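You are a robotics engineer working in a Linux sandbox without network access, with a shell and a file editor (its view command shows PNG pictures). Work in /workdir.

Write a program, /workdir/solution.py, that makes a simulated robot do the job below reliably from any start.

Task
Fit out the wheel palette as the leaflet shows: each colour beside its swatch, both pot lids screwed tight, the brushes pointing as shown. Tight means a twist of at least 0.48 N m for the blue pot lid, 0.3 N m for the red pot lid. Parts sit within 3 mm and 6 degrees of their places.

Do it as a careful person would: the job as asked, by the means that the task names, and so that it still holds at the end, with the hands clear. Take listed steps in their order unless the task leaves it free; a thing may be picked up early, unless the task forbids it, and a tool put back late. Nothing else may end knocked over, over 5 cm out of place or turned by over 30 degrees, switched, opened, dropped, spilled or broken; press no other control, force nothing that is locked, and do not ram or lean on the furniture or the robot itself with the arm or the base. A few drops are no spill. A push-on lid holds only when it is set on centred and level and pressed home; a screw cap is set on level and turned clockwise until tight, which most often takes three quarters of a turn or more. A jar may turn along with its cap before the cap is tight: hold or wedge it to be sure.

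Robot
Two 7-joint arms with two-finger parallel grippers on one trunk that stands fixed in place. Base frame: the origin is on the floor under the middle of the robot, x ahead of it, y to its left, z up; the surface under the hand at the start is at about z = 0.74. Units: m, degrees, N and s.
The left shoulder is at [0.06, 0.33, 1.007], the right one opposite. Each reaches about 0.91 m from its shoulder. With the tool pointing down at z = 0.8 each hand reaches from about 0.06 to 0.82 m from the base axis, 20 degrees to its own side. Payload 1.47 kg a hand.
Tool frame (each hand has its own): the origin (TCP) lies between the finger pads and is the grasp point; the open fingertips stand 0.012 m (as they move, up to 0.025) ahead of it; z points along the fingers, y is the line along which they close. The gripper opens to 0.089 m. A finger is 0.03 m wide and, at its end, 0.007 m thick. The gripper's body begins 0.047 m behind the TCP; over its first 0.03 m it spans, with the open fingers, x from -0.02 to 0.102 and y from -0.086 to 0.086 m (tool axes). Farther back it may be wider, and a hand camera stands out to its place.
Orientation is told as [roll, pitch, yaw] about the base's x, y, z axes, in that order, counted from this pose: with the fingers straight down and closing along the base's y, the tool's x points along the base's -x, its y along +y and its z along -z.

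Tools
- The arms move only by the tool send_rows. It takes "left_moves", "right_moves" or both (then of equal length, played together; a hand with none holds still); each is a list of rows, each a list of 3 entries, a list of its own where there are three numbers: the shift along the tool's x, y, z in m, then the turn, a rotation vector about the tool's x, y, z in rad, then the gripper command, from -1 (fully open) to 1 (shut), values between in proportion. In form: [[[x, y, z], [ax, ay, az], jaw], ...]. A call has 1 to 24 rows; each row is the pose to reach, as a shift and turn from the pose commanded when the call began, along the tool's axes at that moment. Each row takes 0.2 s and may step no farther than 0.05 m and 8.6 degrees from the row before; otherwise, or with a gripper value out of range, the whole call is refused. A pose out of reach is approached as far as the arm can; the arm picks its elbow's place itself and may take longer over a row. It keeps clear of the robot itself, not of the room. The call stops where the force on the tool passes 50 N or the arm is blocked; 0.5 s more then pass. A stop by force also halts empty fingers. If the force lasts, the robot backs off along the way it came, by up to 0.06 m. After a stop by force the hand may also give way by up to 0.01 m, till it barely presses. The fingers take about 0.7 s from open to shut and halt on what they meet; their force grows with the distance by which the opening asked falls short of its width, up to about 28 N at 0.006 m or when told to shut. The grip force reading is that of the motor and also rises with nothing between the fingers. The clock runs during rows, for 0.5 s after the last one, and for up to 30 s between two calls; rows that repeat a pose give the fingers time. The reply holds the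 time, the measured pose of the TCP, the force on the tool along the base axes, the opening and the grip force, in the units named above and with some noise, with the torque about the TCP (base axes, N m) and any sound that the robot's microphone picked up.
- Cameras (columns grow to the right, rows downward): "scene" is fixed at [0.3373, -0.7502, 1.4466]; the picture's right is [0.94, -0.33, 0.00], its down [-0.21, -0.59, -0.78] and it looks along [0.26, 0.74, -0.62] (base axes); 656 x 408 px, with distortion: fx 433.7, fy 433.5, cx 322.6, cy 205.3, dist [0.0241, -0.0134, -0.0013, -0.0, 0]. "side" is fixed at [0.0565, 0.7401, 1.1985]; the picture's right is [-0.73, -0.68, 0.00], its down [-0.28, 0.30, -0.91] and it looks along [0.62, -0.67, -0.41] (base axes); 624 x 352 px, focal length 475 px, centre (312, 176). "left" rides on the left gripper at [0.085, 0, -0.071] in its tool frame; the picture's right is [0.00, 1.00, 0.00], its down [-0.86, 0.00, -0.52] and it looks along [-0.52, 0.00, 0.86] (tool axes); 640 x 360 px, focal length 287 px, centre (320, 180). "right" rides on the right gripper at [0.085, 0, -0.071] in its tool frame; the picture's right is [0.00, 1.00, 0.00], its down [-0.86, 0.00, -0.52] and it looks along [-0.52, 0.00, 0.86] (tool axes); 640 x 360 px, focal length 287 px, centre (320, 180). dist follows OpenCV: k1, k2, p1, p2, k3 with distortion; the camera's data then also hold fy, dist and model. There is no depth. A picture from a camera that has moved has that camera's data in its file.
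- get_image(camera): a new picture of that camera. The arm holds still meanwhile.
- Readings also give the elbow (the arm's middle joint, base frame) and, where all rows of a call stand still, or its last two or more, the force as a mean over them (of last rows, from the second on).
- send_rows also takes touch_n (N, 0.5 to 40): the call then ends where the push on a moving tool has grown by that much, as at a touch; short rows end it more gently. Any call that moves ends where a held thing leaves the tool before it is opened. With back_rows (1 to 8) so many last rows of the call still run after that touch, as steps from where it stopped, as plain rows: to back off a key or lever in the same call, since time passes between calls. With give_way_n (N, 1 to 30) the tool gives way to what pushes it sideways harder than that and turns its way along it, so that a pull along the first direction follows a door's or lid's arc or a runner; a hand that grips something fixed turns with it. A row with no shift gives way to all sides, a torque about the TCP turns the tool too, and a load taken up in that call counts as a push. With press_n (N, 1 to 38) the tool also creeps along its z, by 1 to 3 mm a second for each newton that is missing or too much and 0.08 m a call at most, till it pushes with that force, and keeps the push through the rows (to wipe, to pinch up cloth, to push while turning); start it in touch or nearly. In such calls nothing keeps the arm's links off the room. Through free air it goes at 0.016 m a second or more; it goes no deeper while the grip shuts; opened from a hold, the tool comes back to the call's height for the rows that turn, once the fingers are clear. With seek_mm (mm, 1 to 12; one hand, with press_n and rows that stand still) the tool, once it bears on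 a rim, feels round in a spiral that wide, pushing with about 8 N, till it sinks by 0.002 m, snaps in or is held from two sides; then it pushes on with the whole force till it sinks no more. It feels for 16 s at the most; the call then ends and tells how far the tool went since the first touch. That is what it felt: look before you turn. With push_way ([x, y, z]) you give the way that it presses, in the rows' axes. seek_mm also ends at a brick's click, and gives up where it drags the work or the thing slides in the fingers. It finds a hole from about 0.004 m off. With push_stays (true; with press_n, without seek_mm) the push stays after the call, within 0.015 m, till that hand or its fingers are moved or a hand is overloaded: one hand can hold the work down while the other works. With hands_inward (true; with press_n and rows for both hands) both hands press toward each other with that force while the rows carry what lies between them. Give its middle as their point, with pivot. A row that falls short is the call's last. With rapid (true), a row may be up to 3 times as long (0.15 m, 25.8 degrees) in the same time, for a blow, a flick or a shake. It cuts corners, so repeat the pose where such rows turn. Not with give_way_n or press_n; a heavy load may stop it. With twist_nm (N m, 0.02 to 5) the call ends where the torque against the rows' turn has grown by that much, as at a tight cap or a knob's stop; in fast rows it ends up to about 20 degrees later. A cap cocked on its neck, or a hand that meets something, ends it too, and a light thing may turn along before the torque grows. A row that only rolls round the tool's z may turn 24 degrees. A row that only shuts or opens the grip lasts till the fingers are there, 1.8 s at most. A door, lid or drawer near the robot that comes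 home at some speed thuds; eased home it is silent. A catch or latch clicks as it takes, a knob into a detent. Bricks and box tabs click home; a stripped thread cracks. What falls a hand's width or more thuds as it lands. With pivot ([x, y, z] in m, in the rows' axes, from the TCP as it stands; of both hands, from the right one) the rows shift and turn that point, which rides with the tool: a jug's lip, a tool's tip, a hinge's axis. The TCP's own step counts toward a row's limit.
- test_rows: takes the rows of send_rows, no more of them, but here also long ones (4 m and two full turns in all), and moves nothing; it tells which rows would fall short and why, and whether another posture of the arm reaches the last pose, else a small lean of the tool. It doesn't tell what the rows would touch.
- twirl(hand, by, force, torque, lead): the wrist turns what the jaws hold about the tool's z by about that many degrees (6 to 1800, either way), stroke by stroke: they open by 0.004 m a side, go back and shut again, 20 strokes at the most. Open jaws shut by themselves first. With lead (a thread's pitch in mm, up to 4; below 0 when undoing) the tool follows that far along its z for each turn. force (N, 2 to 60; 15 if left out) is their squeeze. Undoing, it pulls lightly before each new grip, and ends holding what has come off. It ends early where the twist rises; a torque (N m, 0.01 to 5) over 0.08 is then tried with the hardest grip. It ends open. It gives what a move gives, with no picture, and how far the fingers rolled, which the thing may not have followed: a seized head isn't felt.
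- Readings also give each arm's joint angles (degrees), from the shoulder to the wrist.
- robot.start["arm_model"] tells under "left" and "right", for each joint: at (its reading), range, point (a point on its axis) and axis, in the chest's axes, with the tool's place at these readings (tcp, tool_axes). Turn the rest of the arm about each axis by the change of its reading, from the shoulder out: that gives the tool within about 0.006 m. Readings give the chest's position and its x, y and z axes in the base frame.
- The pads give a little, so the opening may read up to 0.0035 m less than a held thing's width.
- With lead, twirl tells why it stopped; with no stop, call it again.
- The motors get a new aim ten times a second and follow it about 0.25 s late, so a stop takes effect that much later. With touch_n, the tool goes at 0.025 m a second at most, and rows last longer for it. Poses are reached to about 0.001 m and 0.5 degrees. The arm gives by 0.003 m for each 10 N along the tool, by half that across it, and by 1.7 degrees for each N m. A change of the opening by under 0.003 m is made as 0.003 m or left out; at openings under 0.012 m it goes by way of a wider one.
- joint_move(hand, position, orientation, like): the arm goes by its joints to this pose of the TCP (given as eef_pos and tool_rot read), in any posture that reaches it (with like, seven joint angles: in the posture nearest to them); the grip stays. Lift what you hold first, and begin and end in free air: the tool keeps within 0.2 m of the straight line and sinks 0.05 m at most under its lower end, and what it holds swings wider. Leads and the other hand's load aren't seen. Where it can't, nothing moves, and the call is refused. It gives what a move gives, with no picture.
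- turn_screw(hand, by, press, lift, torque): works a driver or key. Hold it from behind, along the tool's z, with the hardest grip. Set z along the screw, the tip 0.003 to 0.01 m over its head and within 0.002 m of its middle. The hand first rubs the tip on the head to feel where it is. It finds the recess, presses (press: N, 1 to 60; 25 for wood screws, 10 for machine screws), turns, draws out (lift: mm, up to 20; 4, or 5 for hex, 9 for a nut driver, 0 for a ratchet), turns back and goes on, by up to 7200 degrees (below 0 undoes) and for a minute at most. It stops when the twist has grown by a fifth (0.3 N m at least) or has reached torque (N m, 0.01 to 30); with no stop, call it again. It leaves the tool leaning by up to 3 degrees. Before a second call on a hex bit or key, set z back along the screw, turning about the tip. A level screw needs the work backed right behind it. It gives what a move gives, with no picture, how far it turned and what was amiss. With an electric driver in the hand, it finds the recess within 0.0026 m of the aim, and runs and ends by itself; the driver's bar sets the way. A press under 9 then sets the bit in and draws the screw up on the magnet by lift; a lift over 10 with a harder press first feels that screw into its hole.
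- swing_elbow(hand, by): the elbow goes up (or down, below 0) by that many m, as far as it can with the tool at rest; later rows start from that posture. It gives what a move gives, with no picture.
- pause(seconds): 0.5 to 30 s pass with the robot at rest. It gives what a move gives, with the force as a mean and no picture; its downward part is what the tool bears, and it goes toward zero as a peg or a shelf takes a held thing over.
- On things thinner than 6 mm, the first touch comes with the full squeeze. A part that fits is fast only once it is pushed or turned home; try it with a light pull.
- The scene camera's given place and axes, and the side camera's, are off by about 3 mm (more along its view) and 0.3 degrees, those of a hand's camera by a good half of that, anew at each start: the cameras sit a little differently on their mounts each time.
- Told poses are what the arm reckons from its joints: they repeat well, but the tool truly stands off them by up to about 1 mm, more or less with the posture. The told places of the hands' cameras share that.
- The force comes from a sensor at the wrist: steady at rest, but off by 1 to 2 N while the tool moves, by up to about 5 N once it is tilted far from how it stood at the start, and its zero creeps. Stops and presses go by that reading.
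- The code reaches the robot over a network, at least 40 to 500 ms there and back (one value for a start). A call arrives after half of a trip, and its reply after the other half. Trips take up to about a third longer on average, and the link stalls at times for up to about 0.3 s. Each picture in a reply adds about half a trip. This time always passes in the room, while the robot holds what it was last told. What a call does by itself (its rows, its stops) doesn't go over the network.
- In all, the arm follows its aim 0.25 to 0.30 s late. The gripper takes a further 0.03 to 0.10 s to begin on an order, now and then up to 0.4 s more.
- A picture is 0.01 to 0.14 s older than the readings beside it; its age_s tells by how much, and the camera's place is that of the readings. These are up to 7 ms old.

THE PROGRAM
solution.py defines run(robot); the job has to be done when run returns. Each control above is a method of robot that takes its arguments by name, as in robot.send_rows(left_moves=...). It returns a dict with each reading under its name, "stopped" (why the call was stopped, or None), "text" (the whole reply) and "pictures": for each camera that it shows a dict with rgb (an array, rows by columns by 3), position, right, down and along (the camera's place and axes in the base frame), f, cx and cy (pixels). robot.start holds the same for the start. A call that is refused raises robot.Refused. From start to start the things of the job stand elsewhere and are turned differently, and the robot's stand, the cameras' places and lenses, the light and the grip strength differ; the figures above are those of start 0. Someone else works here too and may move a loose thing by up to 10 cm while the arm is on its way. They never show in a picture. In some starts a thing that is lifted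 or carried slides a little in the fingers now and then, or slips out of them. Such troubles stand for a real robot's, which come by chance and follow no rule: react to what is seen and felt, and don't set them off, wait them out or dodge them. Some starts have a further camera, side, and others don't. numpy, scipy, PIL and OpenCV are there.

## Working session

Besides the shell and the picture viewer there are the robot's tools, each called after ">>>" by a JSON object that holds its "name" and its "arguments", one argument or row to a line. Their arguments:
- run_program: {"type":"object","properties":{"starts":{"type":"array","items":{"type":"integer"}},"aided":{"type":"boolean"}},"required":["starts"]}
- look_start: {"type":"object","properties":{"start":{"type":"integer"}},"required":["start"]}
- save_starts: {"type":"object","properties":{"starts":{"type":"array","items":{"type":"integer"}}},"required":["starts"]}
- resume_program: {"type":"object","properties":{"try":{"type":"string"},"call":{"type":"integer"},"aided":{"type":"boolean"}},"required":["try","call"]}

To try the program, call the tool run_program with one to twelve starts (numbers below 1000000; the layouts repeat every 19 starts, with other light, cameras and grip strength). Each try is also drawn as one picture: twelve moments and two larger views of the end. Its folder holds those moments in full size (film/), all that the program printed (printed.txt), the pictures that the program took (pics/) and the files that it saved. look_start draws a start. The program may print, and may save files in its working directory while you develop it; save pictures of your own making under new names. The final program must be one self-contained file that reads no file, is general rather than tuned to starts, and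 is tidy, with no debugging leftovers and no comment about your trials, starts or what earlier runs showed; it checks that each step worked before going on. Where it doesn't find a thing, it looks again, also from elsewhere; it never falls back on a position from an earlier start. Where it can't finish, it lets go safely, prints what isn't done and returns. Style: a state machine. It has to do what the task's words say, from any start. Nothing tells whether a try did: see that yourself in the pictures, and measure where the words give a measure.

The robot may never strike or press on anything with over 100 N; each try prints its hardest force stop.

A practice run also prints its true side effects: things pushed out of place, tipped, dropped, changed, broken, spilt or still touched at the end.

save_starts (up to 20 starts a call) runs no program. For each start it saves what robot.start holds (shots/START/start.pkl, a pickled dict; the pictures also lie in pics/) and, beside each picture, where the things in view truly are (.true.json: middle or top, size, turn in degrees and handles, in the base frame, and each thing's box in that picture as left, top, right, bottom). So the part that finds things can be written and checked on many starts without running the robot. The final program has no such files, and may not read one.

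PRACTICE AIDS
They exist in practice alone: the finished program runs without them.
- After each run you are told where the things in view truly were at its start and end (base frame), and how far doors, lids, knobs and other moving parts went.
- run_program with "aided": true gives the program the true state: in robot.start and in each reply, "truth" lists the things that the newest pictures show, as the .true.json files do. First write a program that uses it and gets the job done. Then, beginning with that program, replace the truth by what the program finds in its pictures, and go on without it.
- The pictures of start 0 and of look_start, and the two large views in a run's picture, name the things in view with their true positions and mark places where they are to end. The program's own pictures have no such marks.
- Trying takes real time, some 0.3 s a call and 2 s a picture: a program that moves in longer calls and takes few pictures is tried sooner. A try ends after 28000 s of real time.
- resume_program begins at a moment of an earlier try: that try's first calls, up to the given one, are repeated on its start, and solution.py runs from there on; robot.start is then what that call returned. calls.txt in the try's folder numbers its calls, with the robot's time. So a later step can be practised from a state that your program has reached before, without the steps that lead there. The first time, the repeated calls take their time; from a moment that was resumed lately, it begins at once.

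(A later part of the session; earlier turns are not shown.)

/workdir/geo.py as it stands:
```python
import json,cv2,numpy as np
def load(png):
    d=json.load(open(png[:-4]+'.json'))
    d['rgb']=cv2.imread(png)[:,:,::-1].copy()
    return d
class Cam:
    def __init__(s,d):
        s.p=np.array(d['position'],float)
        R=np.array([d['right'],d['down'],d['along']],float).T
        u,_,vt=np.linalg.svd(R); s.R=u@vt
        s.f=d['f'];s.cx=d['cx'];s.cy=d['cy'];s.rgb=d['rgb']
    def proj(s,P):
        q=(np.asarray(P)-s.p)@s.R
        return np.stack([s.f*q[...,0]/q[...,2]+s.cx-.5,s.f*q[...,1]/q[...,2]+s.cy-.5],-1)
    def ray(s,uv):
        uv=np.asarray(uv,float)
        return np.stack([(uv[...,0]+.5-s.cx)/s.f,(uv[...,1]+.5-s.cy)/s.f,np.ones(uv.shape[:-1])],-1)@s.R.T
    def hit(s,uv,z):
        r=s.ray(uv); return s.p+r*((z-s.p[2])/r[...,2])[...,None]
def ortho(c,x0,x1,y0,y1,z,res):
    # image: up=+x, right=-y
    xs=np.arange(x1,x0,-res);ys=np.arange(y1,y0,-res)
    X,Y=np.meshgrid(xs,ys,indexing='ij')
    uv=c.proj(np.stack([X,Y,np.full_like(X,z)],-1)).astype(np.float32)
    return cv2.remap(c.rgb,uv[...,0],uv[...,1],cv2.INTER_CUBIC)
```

View /workdir/v/a.png

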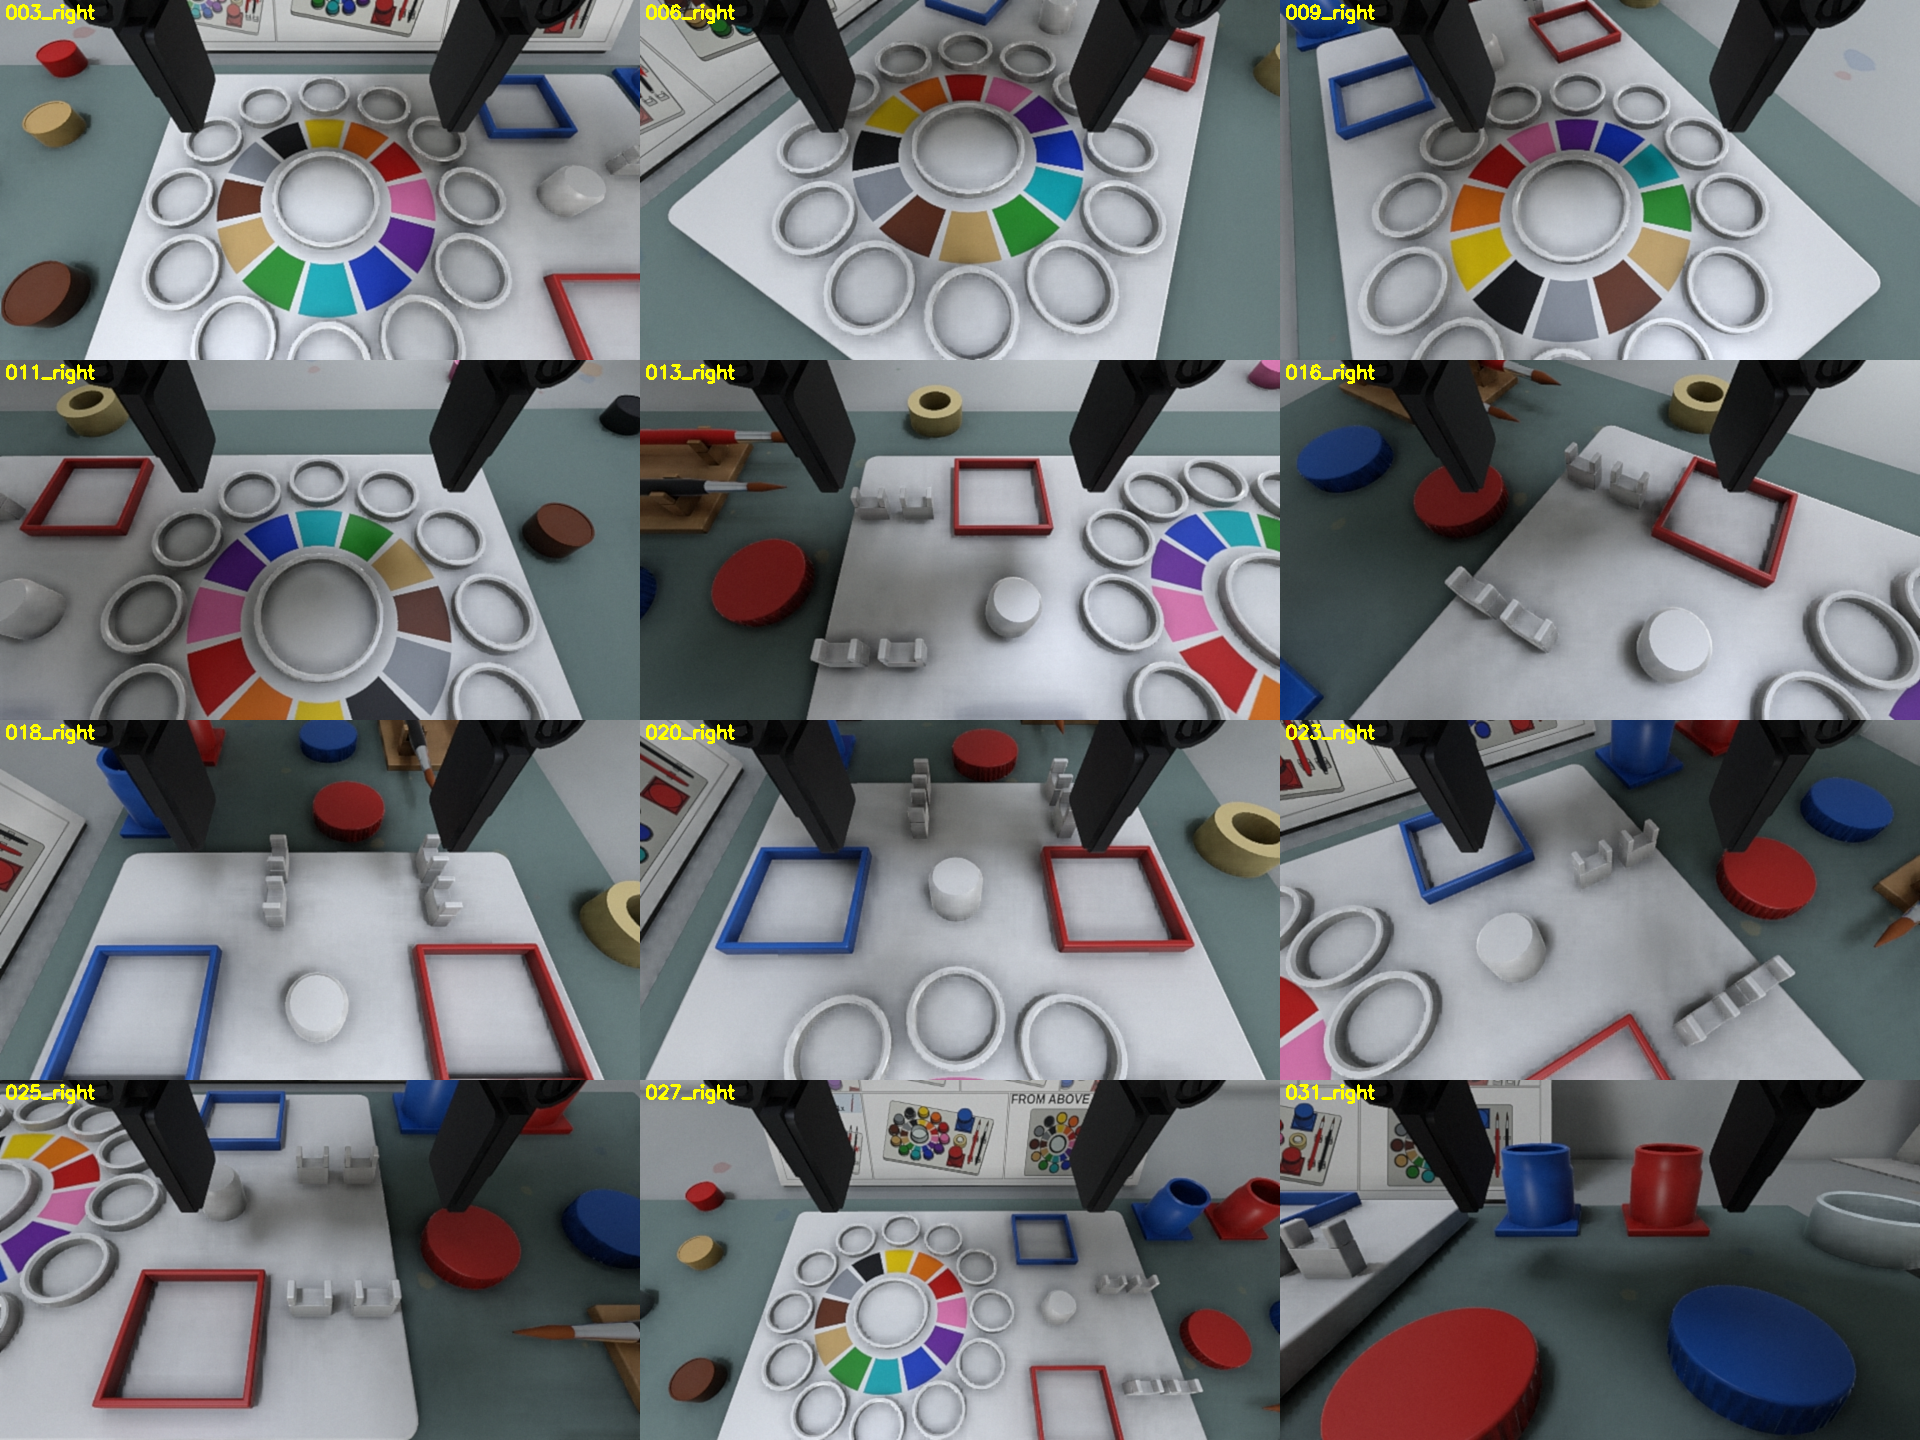

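View /workdir/v/b.png

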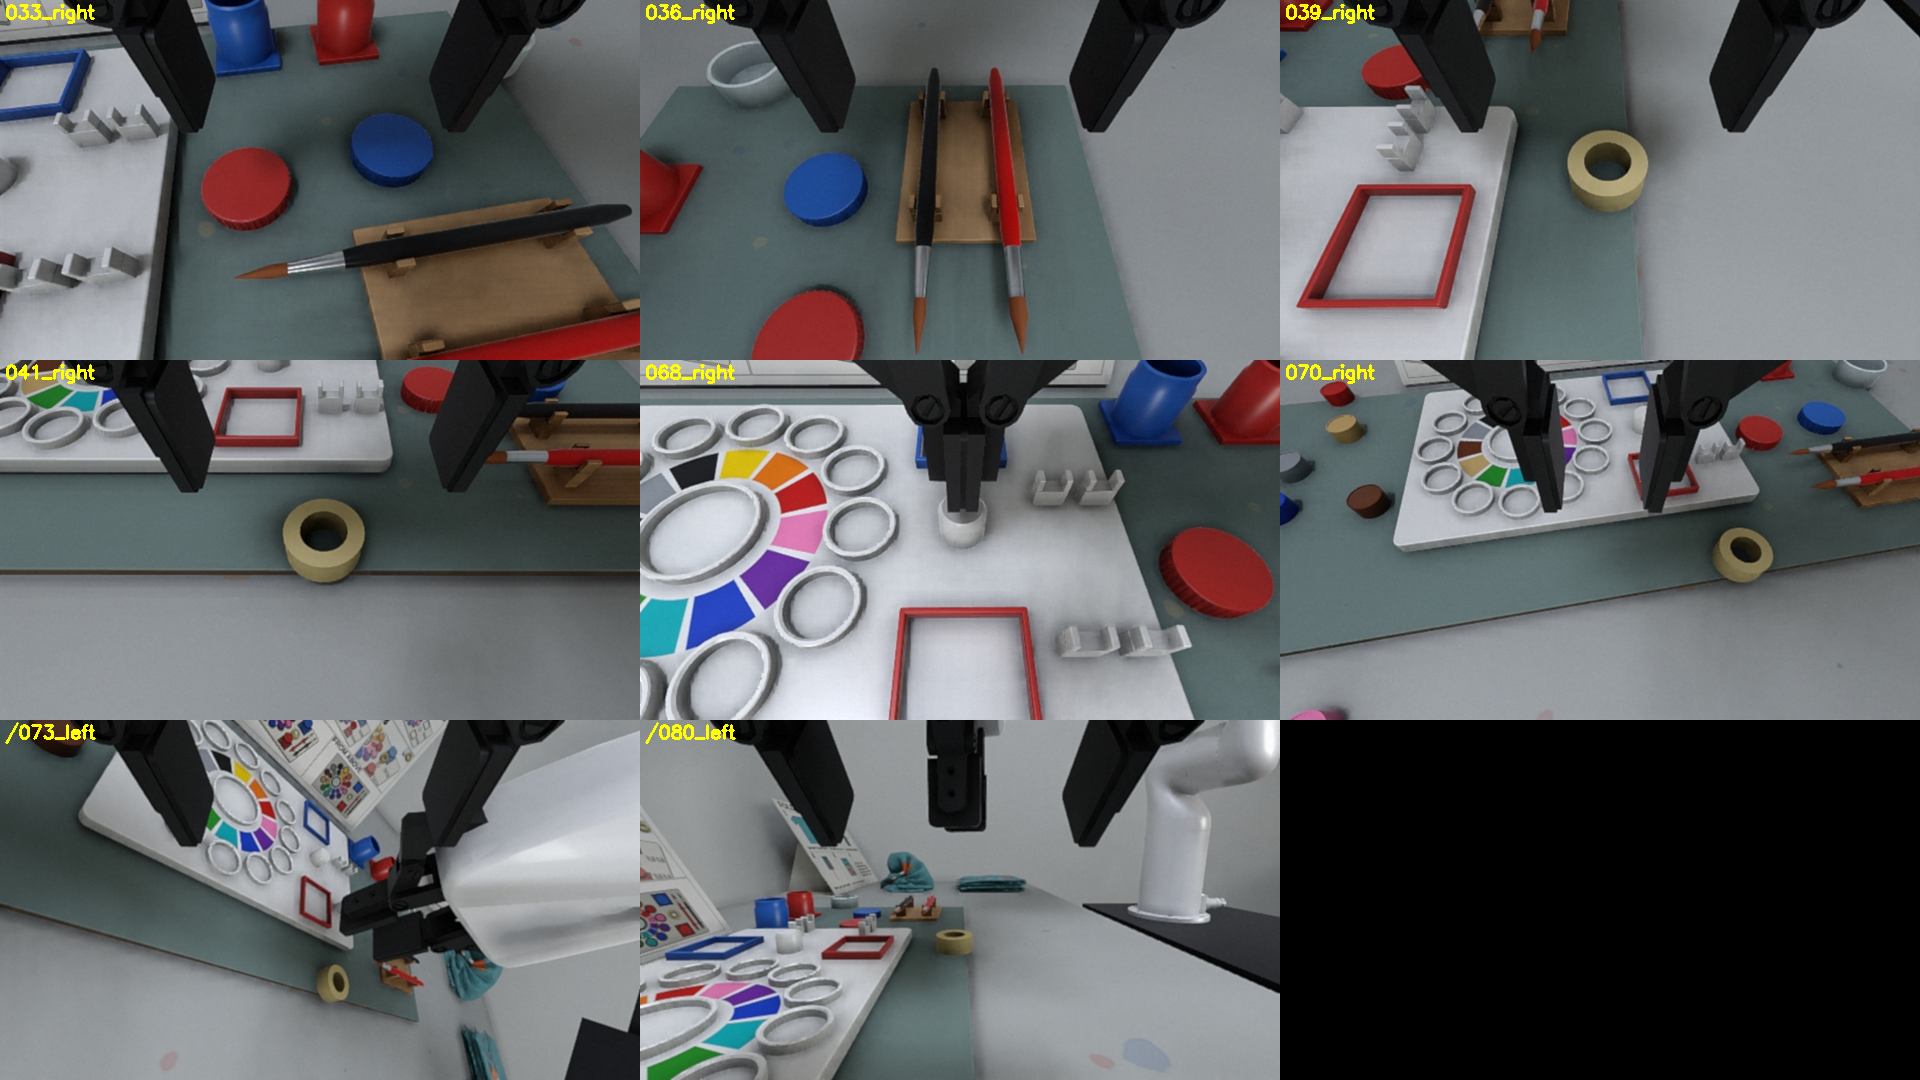

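```bash
cd /workdir
cat > fitpal.py <<'E'
from geo import *
import glob,copy
from scipy.optimize import least_squares
from scipy.spatial.transform import Rotation as Rot
from scipy.ndimage import map_coordinates
fs=sorted(glob.glob('runs/003_start0/pics/0*_right.png'))[1:12]+['runs/003_start0/pics/068_right.png']
cams=[Cam(load(f)) for f in fs]
par=dict(cx=0,cy=0,cz=0,rx=0,ry=0,rz=0,px=0.623,py=0,yaw=-np.pi/2,wu=-0.055,ri=0.038,ro=0.063,ha=np.radians(12.6),zs=0.0,
  L=0.165,W=0.109,su=0.077,sv=0.072,so=0.0285,si=0.0255,sh=0.008,R=0.085,wo=0.019,wi=0.016,hubo=0.031,hubi=0.028,hubh=0.006,pu=0.077,pr=0.011)
def model(q):
    P=[];T=[];K=[]
    def add(p,t,k): P.append(p);T.append(t);K.extend([k]*len(p))
    def arc(cu,cv,r,z,a,k):
        add(np.c_[cu+r*np.cos(a),cv+r*np.sin(a),a*0+z],np.c_[-np.sin(a),np.cos(a),a*0],k)
    def line(a,b,n,k):
        a=np.array(a);b=np.array(b);s=np.linspace(.12,.88,n)[:,None];add(a+(b-a)*s,np.tile((b-a)/np.linalg.norm(b-a),(n,1)),k)
    for i in range(12):
        a=np.radians(30*i)
        arc(q['wu'],0,q['ri'],q['zs'],a+np.radians([-7,0,7]),'ri');arc(q['wu'],0,q['ro'],q['zs'],a+np.radians([-9,-3,3,9]),'ro')
        for s in(-1,1):
            d=np.array([np.cos(a+s*q['ha']),np.sin(a+s*q['ha']),0]);c=np.array([q['wu'],0,q['zs']])
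            line(c+d*q['ri'],c+d*q['ro'],5,'ha')
        for k in('wo','wi'): arc(q['wu']+q['R']*np.cos(a),q['R']*np.sin(a),q[k],0.006,np.radians(np.arange(0,360,20.)),k)
    for k in('hubo','hubi'): arc(q['wu'],0,q[k],q['hubh'],np.radians(np.arange(0,360,10.)),k)
    arc(q['pu'],0,q['pr'],0.02,np.radians(np.arange(0,360,15.)),'pr')
    def rect(cu,cv,a,b,z,n,k):
        c=[(cu-a,cv-b,z),(cu+a,cv-b,z),(cu+a,cv+b,z),(cu-a,cv+b,z)]
        for i in range(4): line(c[i],c[(i+1)%4],n,k)
    rect(0,0,q['L'],q['W'],0,20,'out')
    for s in(-1,1):
        rect(q['su'],s*q['sv'],q['so'],q['so'],q['sh'],8,'so');rect(q['su'],s*q['sv'],q['so'],q['so'],0,8,'sob')
        rect(q['su'],s*q['sv'],q['si'],q['si'],q['sh'],8,'si');rect(q['su'],s*q['sv'],q['si'],q['si'],0,8,'sib')
    Rz=Rot.from_rotvec([0,0,q['yaw']]).as_matrix()
    return np.vstack(P)@Rz.T+[q['px'],q['py'],0.762],np.vstack(T)@Rz.T,np.array(K)
def cal(c,q):
    d=copy.copy(c); d.p=c.p+c.R@[q['cx'],q['cy'],q['cz']]; d.R=c.R@Rot.from_rotvec([q['rx'],q['ry'],q['rz']]).as_matrix(); return d
def measure(c,q,span,kinds):
    P,T,K=model(q);d=cal(c,q)
    uv=d.proj(P);t=d.proj(P+T*1e-4)-uv;t/=np.linalg.norm(t,axis=1)[:,None];n=np.c_[-t[:,1],t[:,0]]
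    out=np.cross(T,[0,0,1]);facing=((d.p-P)*out).sum(1)>0
    vis=np.isin(K,kinds)&(((P-d.p)@d.R)[:,2]>0.03)
    vis&=~((K=='so')&facing)&~((K=='sob')&~facing)&~((K=='si')&~facing)&~((K=='sib')&facing)&~((K=='out')&facing)
    vis&=~(np.isin(K,['wo','hubo','pr'])&~facing)&~(np.isin(K,['wi','hubi'])&facing)
    vis&=(uv[:,0]>6)&(uv[:,0]<634)&(uv[:,1]>6)&(uv[:,1]<354)
    s=np.arange(-span-1,span+1.01,.25)
    S=uv[:,None]+n[:,None]*s[None,:,None]
    lin=c.rgb.astype(float)
    pr=np.stack([map_coordinates(lin[...,k],[S[...,1],S[...,0]],order=1,mode='nearest') for k in range(3)],-1)
    g=np.linalg.norm(pr[:,8:]-pr[:,:-8],axis=2);s=s[4:-4]
    j=g.argmax(1);vis&=(j>0)&(j<len(s)-1)&(g.max(1)>20)&~((uv[:,1]>215)&(pr.max(2).min(1)<45))
    w=np.clip(g-0.7*g.max(1)[:,None],0,None)*(abs(s[None]-s[j][:,None])<1.6)
    off=(w*s).sum(1)/(w.sum(1)+1e-9)
    i=np.nonzero(vis)[0]
    return i,(uv+n*off[:,None])[i],n[i]
def fit(q,names,span,kinds):
    M=[measure(c,q,span,kinds) for c in cams]
    def res(x):
        qq=dict(q,**dict(zip(names,x)));P,_,_=model(qq)
        r=[((cal(c,qq).proj(P[i])-m)*n).sum(1) for c,(i,m,n) in zip(cams,M)]
        return np.concatenate(r+[np.array([qq[k] for k in('cx','cy','cz')])/0.002*.3])
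    s=least_squares(res,[q[k] for k in names],loss='soft_l1',f_scale=.4,x_scale=1e-3)
    K=model(q)[2];Ks=np.concatenate([K[i] for i,_,_ in M]);r=s.fun[:-3]
    print({str(k):(round(float(np.median(abs(r[Ks==k]))),2),int((Ks==k).sum())) for k in kinds})
    return dict(q,**dict(zip(names,s.x)))
if __name__=='__main__':
    q=par;b=['cx','cy','cz','rx','ry','rz','px','py','yaw']
    for sp in(5,4,2): q=fit(q,b+['ri','ro','ha'],sp,['ri','ro','ha'])
    for sp in(5,3,2): q=fit(q,b+['ri','ro','ha','wu','L','W','su','sv','so','si','sh'],sp,['ri','ro','ha','out','so','sob','si','sib'])
    for sp in(2,2,1.5): q=fit(q,[k for k in par],sp,['ri','ro','ha','out','so','sob','si','sib','wo','wi','hubo','hubi','pr'])
    print({k:round(float(v)*(57.3 if k in('ha','yaw','rx','ry','rz') else 1000),2) for k,v in q.items()})
    json.dump(q,open('q0.json','w'))
E
python3 fitpal.py
```

```text
{'ri': (0.32, 188), 'ro': (0.52, 243), 'ha': (0.53, 624)}
{'ri': (0.2, 233), 'ro': (0.23, 288), 'ha': (0.16, 674)}
{'ri': (0.19, 233), 'ro': (0.21, 280), 'ha': (0.15, 755)}
{'ri': (0.21, 232), 'ro': (0.24, 290), 'ha': (0.22, 642), 'out': (0.31, 274), 'so': (0.99, 207), 'sob': (0.93, 148), 'si': (1.13, 163), 'sib': (1.97, 197)}
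{'ri': (0.2, 233), 'ro': (0.21, 284), 'ha': (0.17, 729), 'out': (0.33, 355), 'so': (0.58, 207), 'sob': (0.57, 147), 'si': (0.6, 157), 'sib': (1.14, 179)}
{'ri': (0.21, 233), 'ro': (0.2, 279), 'ha': (0.16, 755), 'out': (0.33, 361), 'so': (0.39, 203), 'sob': (0.37, 131), 'si': (0.48, 164), 'sib': (0.46, 173)}
{'ri': (0.19, 233), 'ro': (0.19, 278), 'ha': (0.16, 755), 'out': (0.32, 359), 'so': (0.39, 203), 'sob': (0.39, 137), 'si': (0.41, 162), 'sib': (0.44, 171), 'wo': (0.97, 303), 'wi': (0.83, 386), 'hubo': (0.32, 90), 'hubi': (0.32, 67), 'pr': (0.6, 36)}
{'ri': (0.18, 233), 'ro': (0.19, 279), 'ha': (0.16, 755), 'out': (0.3, 359), 'so': (0.4, 202), 'sob': (0.4, 140), 'si': (0.36, 157), 'sib': (0.45, 168), 'wo': (0.88, 339), 'wi': (0.84, 393), 'hubo': (0.33, 99), 'hubi': (0.21, 126), 'pr': (0.79, 43)}
{'ri': (0.18, 231), 'ro': (0.2, 284), 'ha': (0.16, 755), 'out': (0.28, 356), 'so': (0.41, 197), 'sob': (0.33, 137), 'si': (0.34, 146), 'sib': (0.43, 161), 'wo': (0.64, 297), 'wi': (0.56, 354), 'hubo': (0.32, 94), 'hubi': (0.17, 131), 'pr': (0.56, 37)}
{'cx': 1.88, 'cy': 0.86, 'cz': 0.2, 'rx': 0.1, 'ry': -0.35, 'rz': 0.15, 'px': 622.98, 'py': -0.41, 'yaw': -90.01, 'wu': -58.01, 'ri': 37.98, 'ro': 62.56, 'ha': 12.9, 'zs': 0.23, 'L': 165.56, 'W': 109.62, 'su': 75.27, 'sv': 72.04, 'so': 27.15, 'si': 25.18, 'sh': 8.22, 'R': 84.67, 'wo': 19.34, 'wi': 16.38, 'hubo': 30.21, 'hubi': 27.37, 'hubh': 5.12, 'pu': 76.32, 'pr': 10.97}
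```

```bash
cd /workdir; cat > ov.py <<'E'
from fitpal import *
q=json.load(open('q0.json'))
def draw(c,P,box,S=5):
    x0,y0,x1,y1=box
    im=cv2.resize(c.rgb[y0:y1,x0:x1,::-1],None,fx=S,fy=S,interpolation=cv2.INTER_CUBIC)
    for u,v in cal(c,q).proj(P):
        cv2.circle(im,(int(((u-x0+.5)*S-.5)*16),int(((v-y0+.5)*S-.5)*16)),20,(0,255,0),-1,cv2.LINE_AA,4)
    return im
P,T,K=model(q)
a=draw(cams[7],P,(60,0,440,200));b=draw(cams[1],P,(130,0,510,160))
cv2.imwrite('v/a.png',np.vstack([a,b]))
E
python3 ov.py
```

```text
(no output)
```

View /workdir/v/a.png

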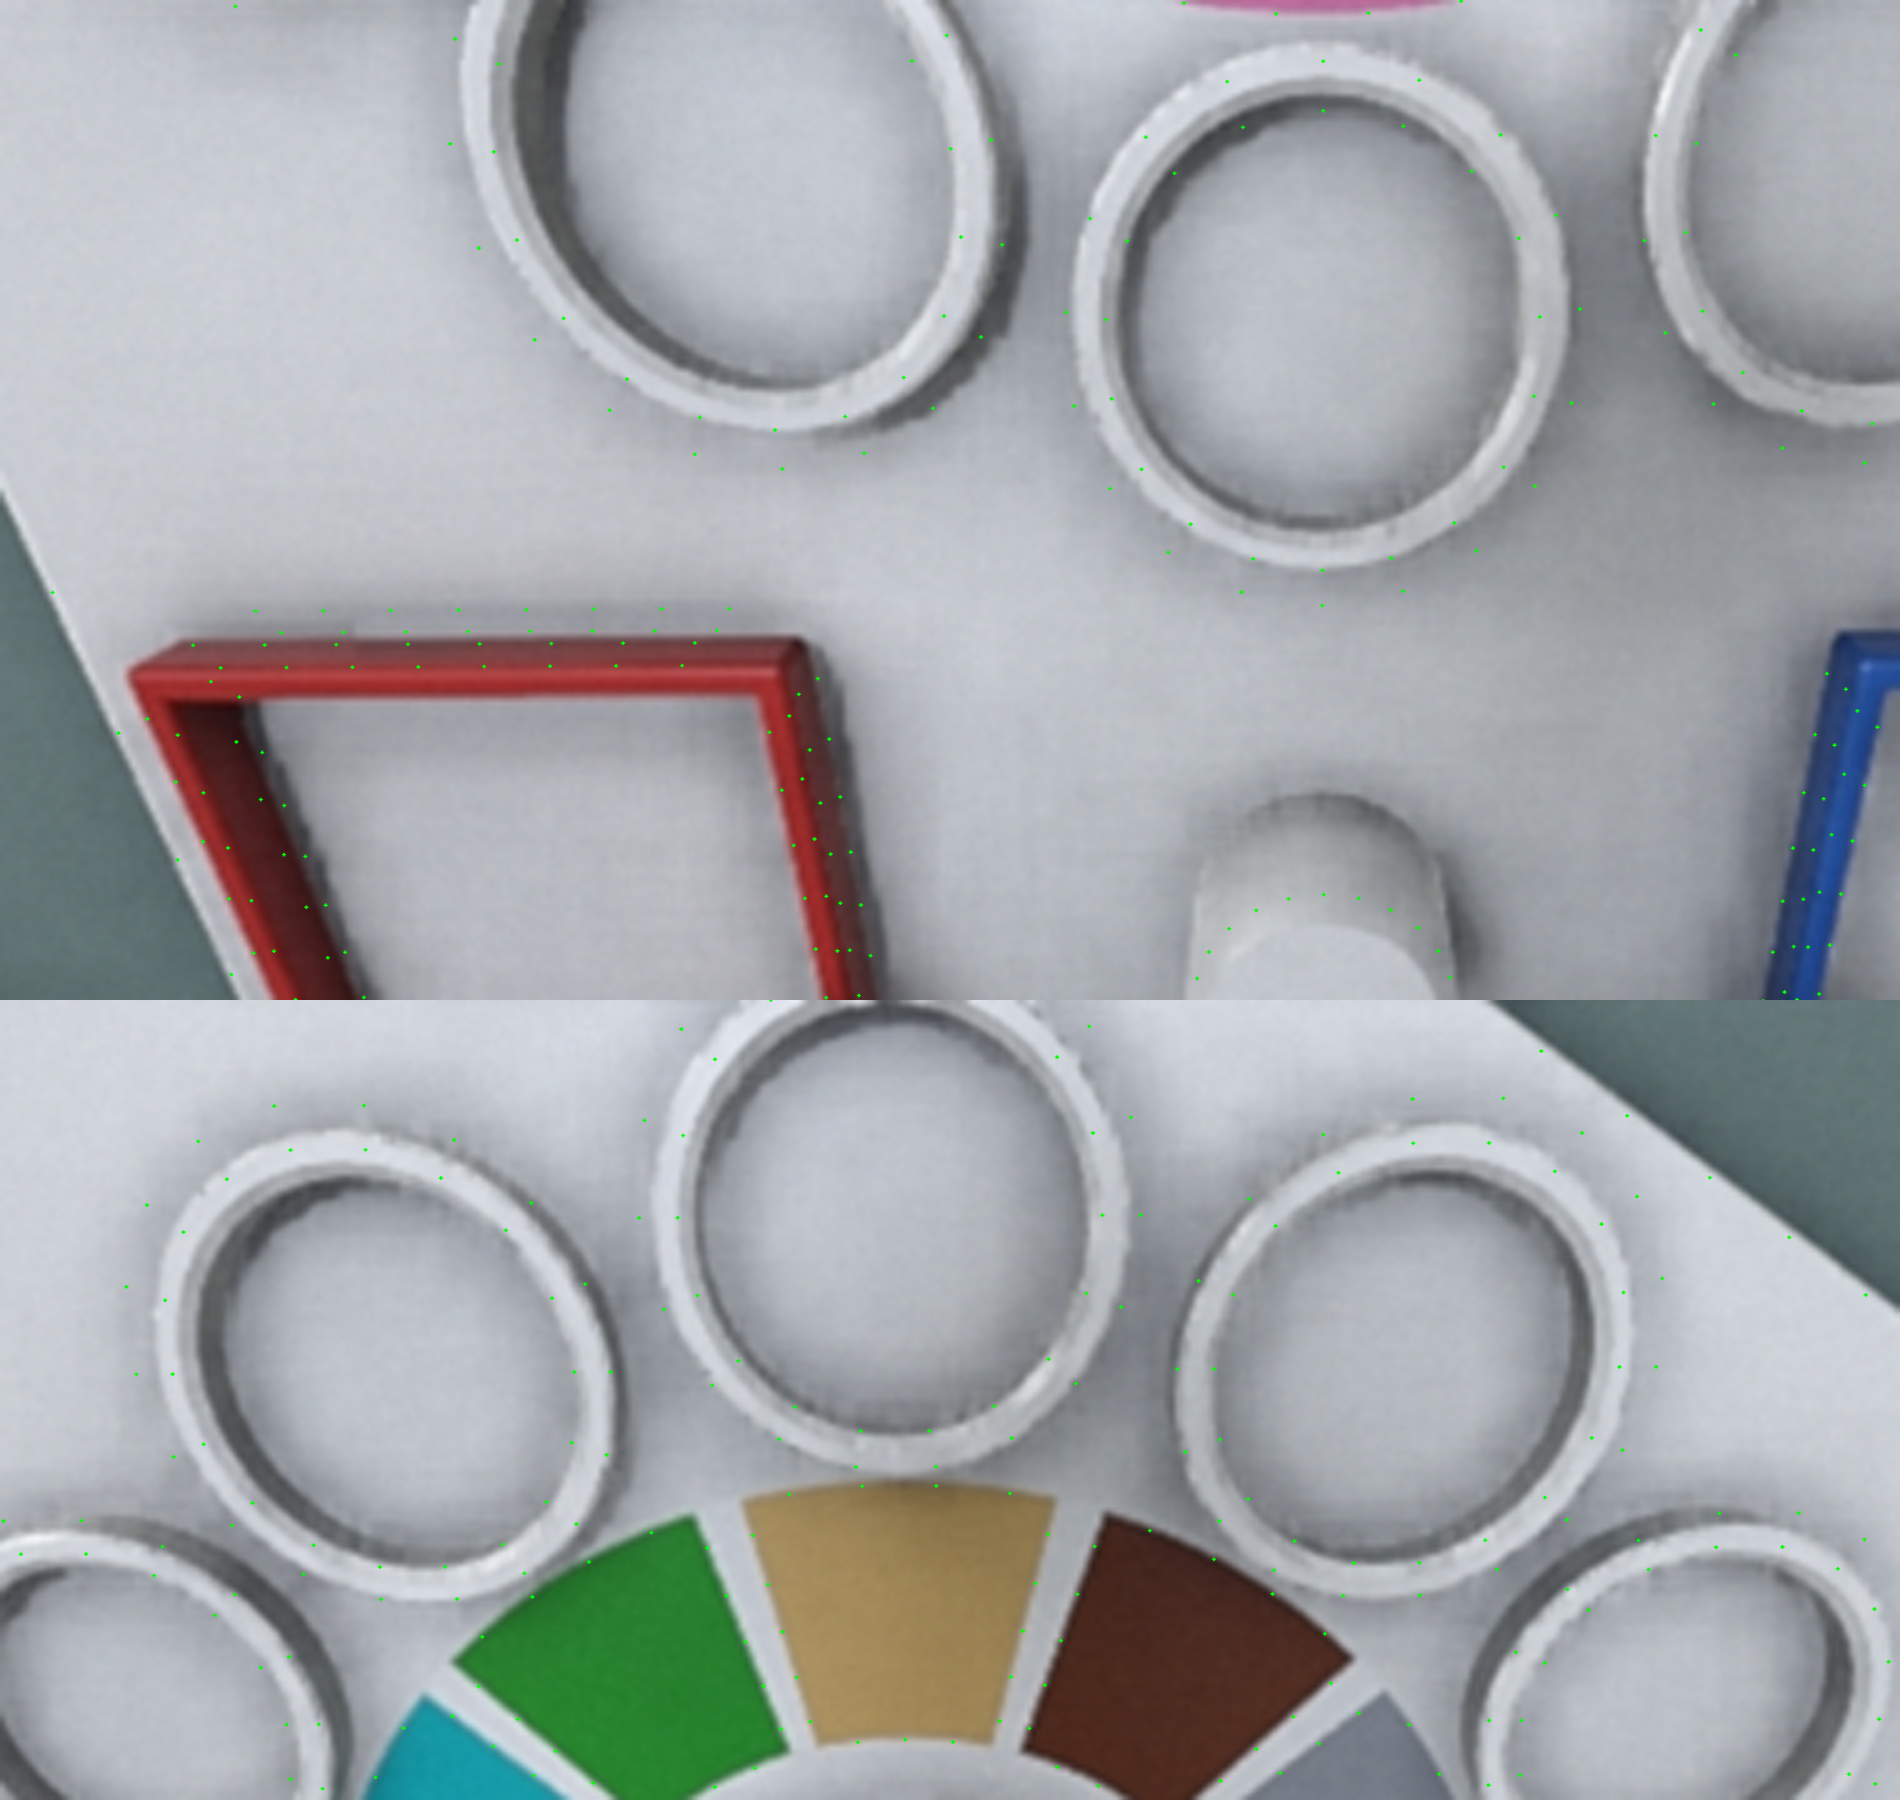

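```bash
cd /workdir; cat > f2.py <<'E'
from fitpal import *
q=json.load(open('q0.json'))
q.update(R=0.084,wo=0.0185,wi=0.0155,su=0.078,pu=0.078,so=0.028,si=0.025,hubo=0.0305,hubi=0.0275,hubh=0.005)
for sp in(2,2,1.5,1.5): q=fit(q,[k for k in par],sp,['ri','ro','ha','out','so','sob','si','sib','wo','wi','hubo','hubi','pr'])
print({k:round(float(v)*(57.3 if k in('ha','yaw','rx','ry','rz') else 1000),2) for k,v in q.items()})
json.dump(q,open('q1.json','w'))
def po(c,u0,u1,v0,v1,z,res,step=0.005):
    us=np.arange(u0,u1,res);vs=np.arange(v1,v0,-res);V,U=np.meshgrid(vs,us,indexing='ij')
    Rz=Rot.from_rotvec([0,0,q['yaw']]).as_matrix()
    uv=cal(c,q).proj(np.stack([U,V,U*0+z],-1)@Rz.T+[q['px'],q['py'],0.762]).astype(np.float32)
    im=cv2.remap(c.rgb,uv[...,0],uv[...,1],cv2.INTER_CUBIC)[:,:,::-1].copy()
    for u in np.arange(u0,u1,step):
        for v in np.arange(v1,v0,-step): cv2.circle(im,(int(round((u-u0)/res)),int(round((v1-v)/res))),1,(0,160,0),-1)
    for u in np.arange(u0,u1,2*step): cv2.putText(im,'%d'%round(u*1000),(int((u-u0)/res),12),0,.4,(0,0,255))
    for v in np.arange(v1,v0,-2*step): cv2.putText(im,'%d'%round(v*1000),(0,int((v1-v)/res)+4),0,.4,(0,0,255))
    return im
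ims=[po(cams[k],0.11,0.17,-0.06,0.06,0.018,0.000125) for k in(4,6,9,11)]
cv2.imwrite('v/a.png',np.hstack([i[:,:480] for i in ims]))
E
python3 f2.py
```

```text
{'ri': (0.19, 233), 'ro': (0.21, 278), 'ha': (0.16, 755), 'out': (0.27, 361), 'so': (0.25, 197), 'sob': (0.58, 142), 'si': (0.38, 193), 'sib': (0.53, 215), 'wo': (0.3, 436), 'wi': (0.43, 433), 'hubo': (0.3, 90), 'hubi': (0.18, 130), 'pr': (1.16, 16)}
{'ri': (0.2, 233), 'ro': (0.21, 278), 'ha': (0.16, 755), 'out': (0.27, 361), 'so': (0.44, 285), 'sob': (0.53, 166), 'si': (0.38, 192), 'sib': (0.63, 214), 'wo': (0.25, 542), 'wi': (0.33, 687), 'hubo': (0.31, 97), 'hubi': (0.19, 130), 'pr': (0.49, 26)}
{'ri': (0.2, 231), 'ro': (0.21, 282), 'ha': (0.16, 752), 'out': (0.26, 359), 'so': (0.43, 286), 'sob': (0.48, 163), 'si': (0.34, 183), 'sib': (0.57, 212), 'wo': (0.25, 548), 'wi': (0.32, 675), 'hubo': (0.32, 93), 'hubi': (0.18, 131), 'pr': (0.47, 38)}
{'ri': (0.2, 231), 'ro': (0.21, 282), 'ha': (0.16, 752), 'out': (0.26, 359), 'so': (0.44, 286), 'sob': (0.48, 168), 'si': (0.32, 188), 'sib': (0.56, 212), 'wo': (0.24, 547), 'wi': (0.32, 676), 'hubo': (0.31, 93), 'hubi': (0.18, 132), 'pr': (0.56, 42)}
{'cx': 1.75, 'cy': 1.17, 'cz': -0.1, 'rx': 0.14, 'ry': -0.31, 'rz': 0.15, 'px': 622.98, 'py': -0.36, 'yaw': -89.98, 'wu': -58.0, 'ri': 37.97, 'ro': 62.55, 'ha': 12.9, 'zs': 0.63, 'L': 165.8, 'W': 109.91, 'su': 78.05, 'sv': 72.1, 'so': 27.12, 'si': 25.24, 'sh': 8.51, 'R': 82.9, 'wo': 18.36, 'wi': 15.15, 'hubo': 30.21, 'hubi': 27.38, 'hubh': 5.52, 'pu': 79.4, 'pr': 10.52}
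```

View /workdir/v/a.png

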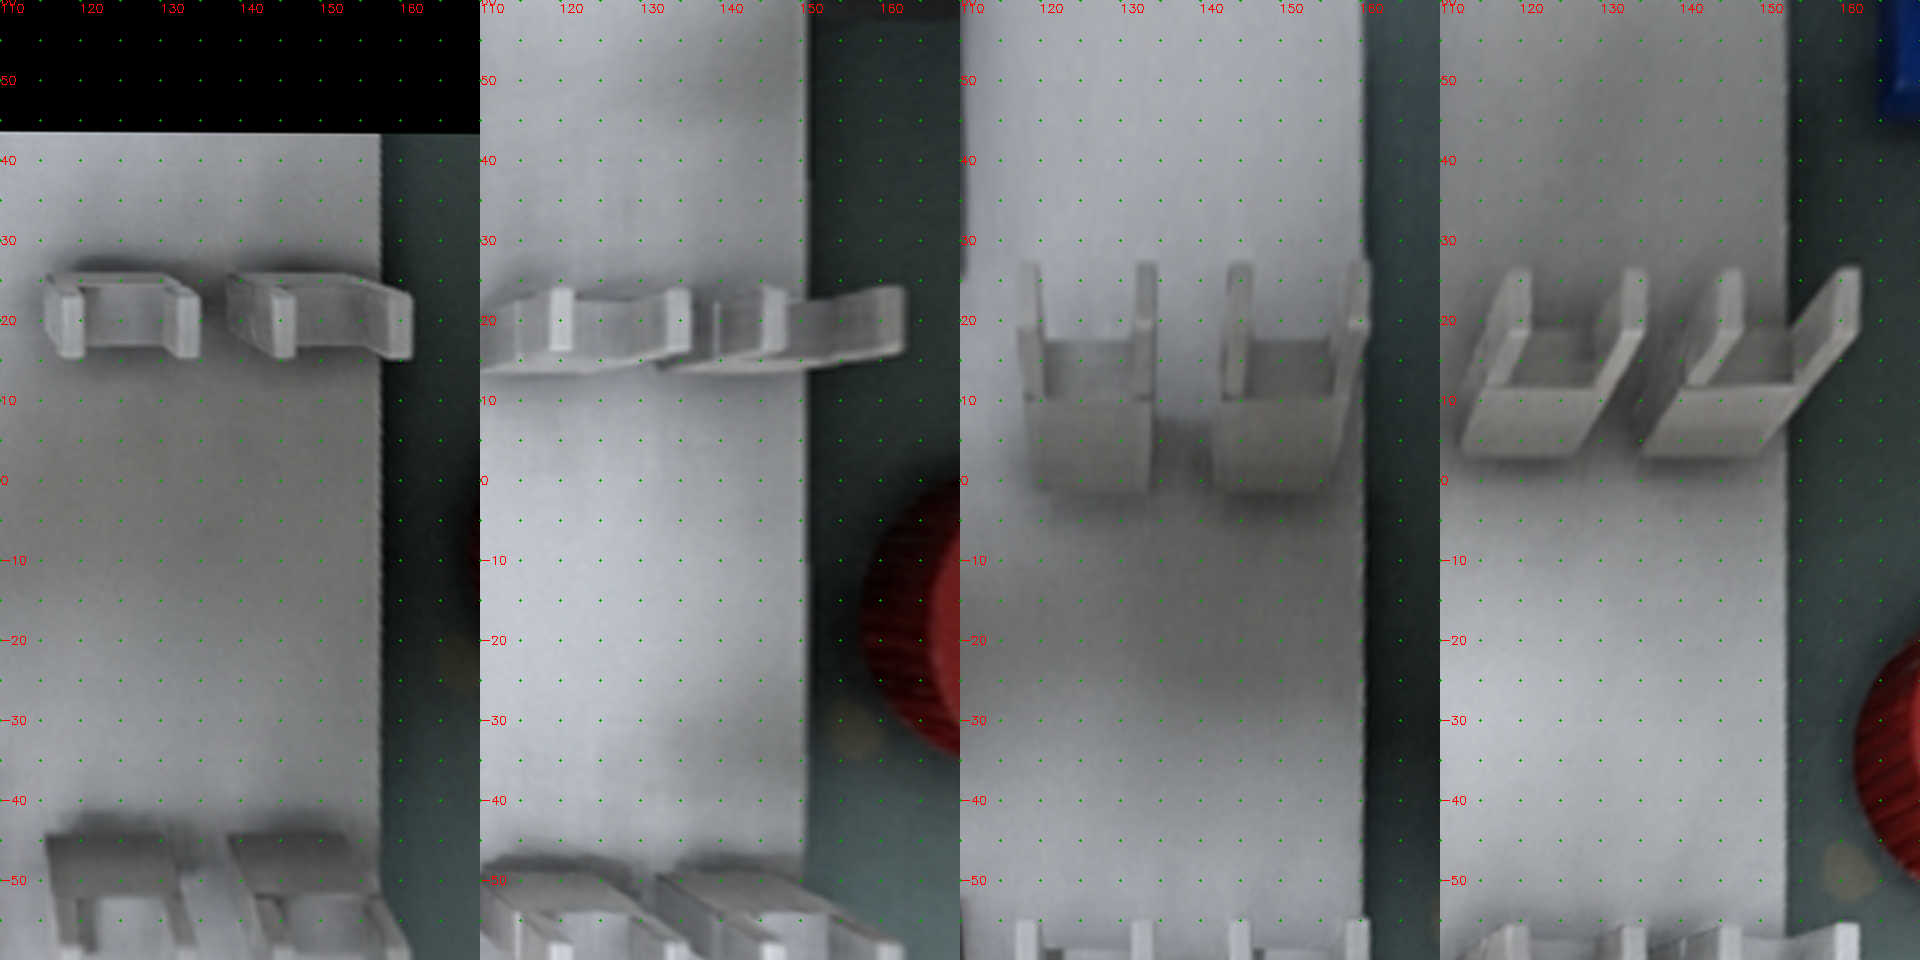

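```bash
cd /workdir; sed -i 's/^for sp in(2,2,1.5,1.5).*$/q=json.load(open("q1.json"))/; /^print/d; /^json.dump/d; /^ims=/d; /^cv2.imwrite/d' f2.py; python3 -c "
from f2 import *
r1=np.hstack([po(cams[k],0.11,0.17,0.005,0.04,0.020,0.000125)[:280,:480] for k in(4,6,9,11)])
r2=np.hstack([po(cams[k],0.11,0.17,-0.08,-0.045,0.020,0.000125)[:280,:480] for k in(4,6,9,11)])
r3=np.hstack([po(cams[k],0.05,0.11,-0.02,0.02,0.020,0.000125)[:320,:480] for k in(4,5,6,8)])
r4=np.hstack([po(cams[k],0.04,0.12,-0.11,-0.03,0.008,0.0001667)[:480,:480] for k in(4,6,7,9)])
cv2.imwrite('v/a.png',np.vstack([r1,r2,r3,r4]))
"
```

```text
(no output)
```

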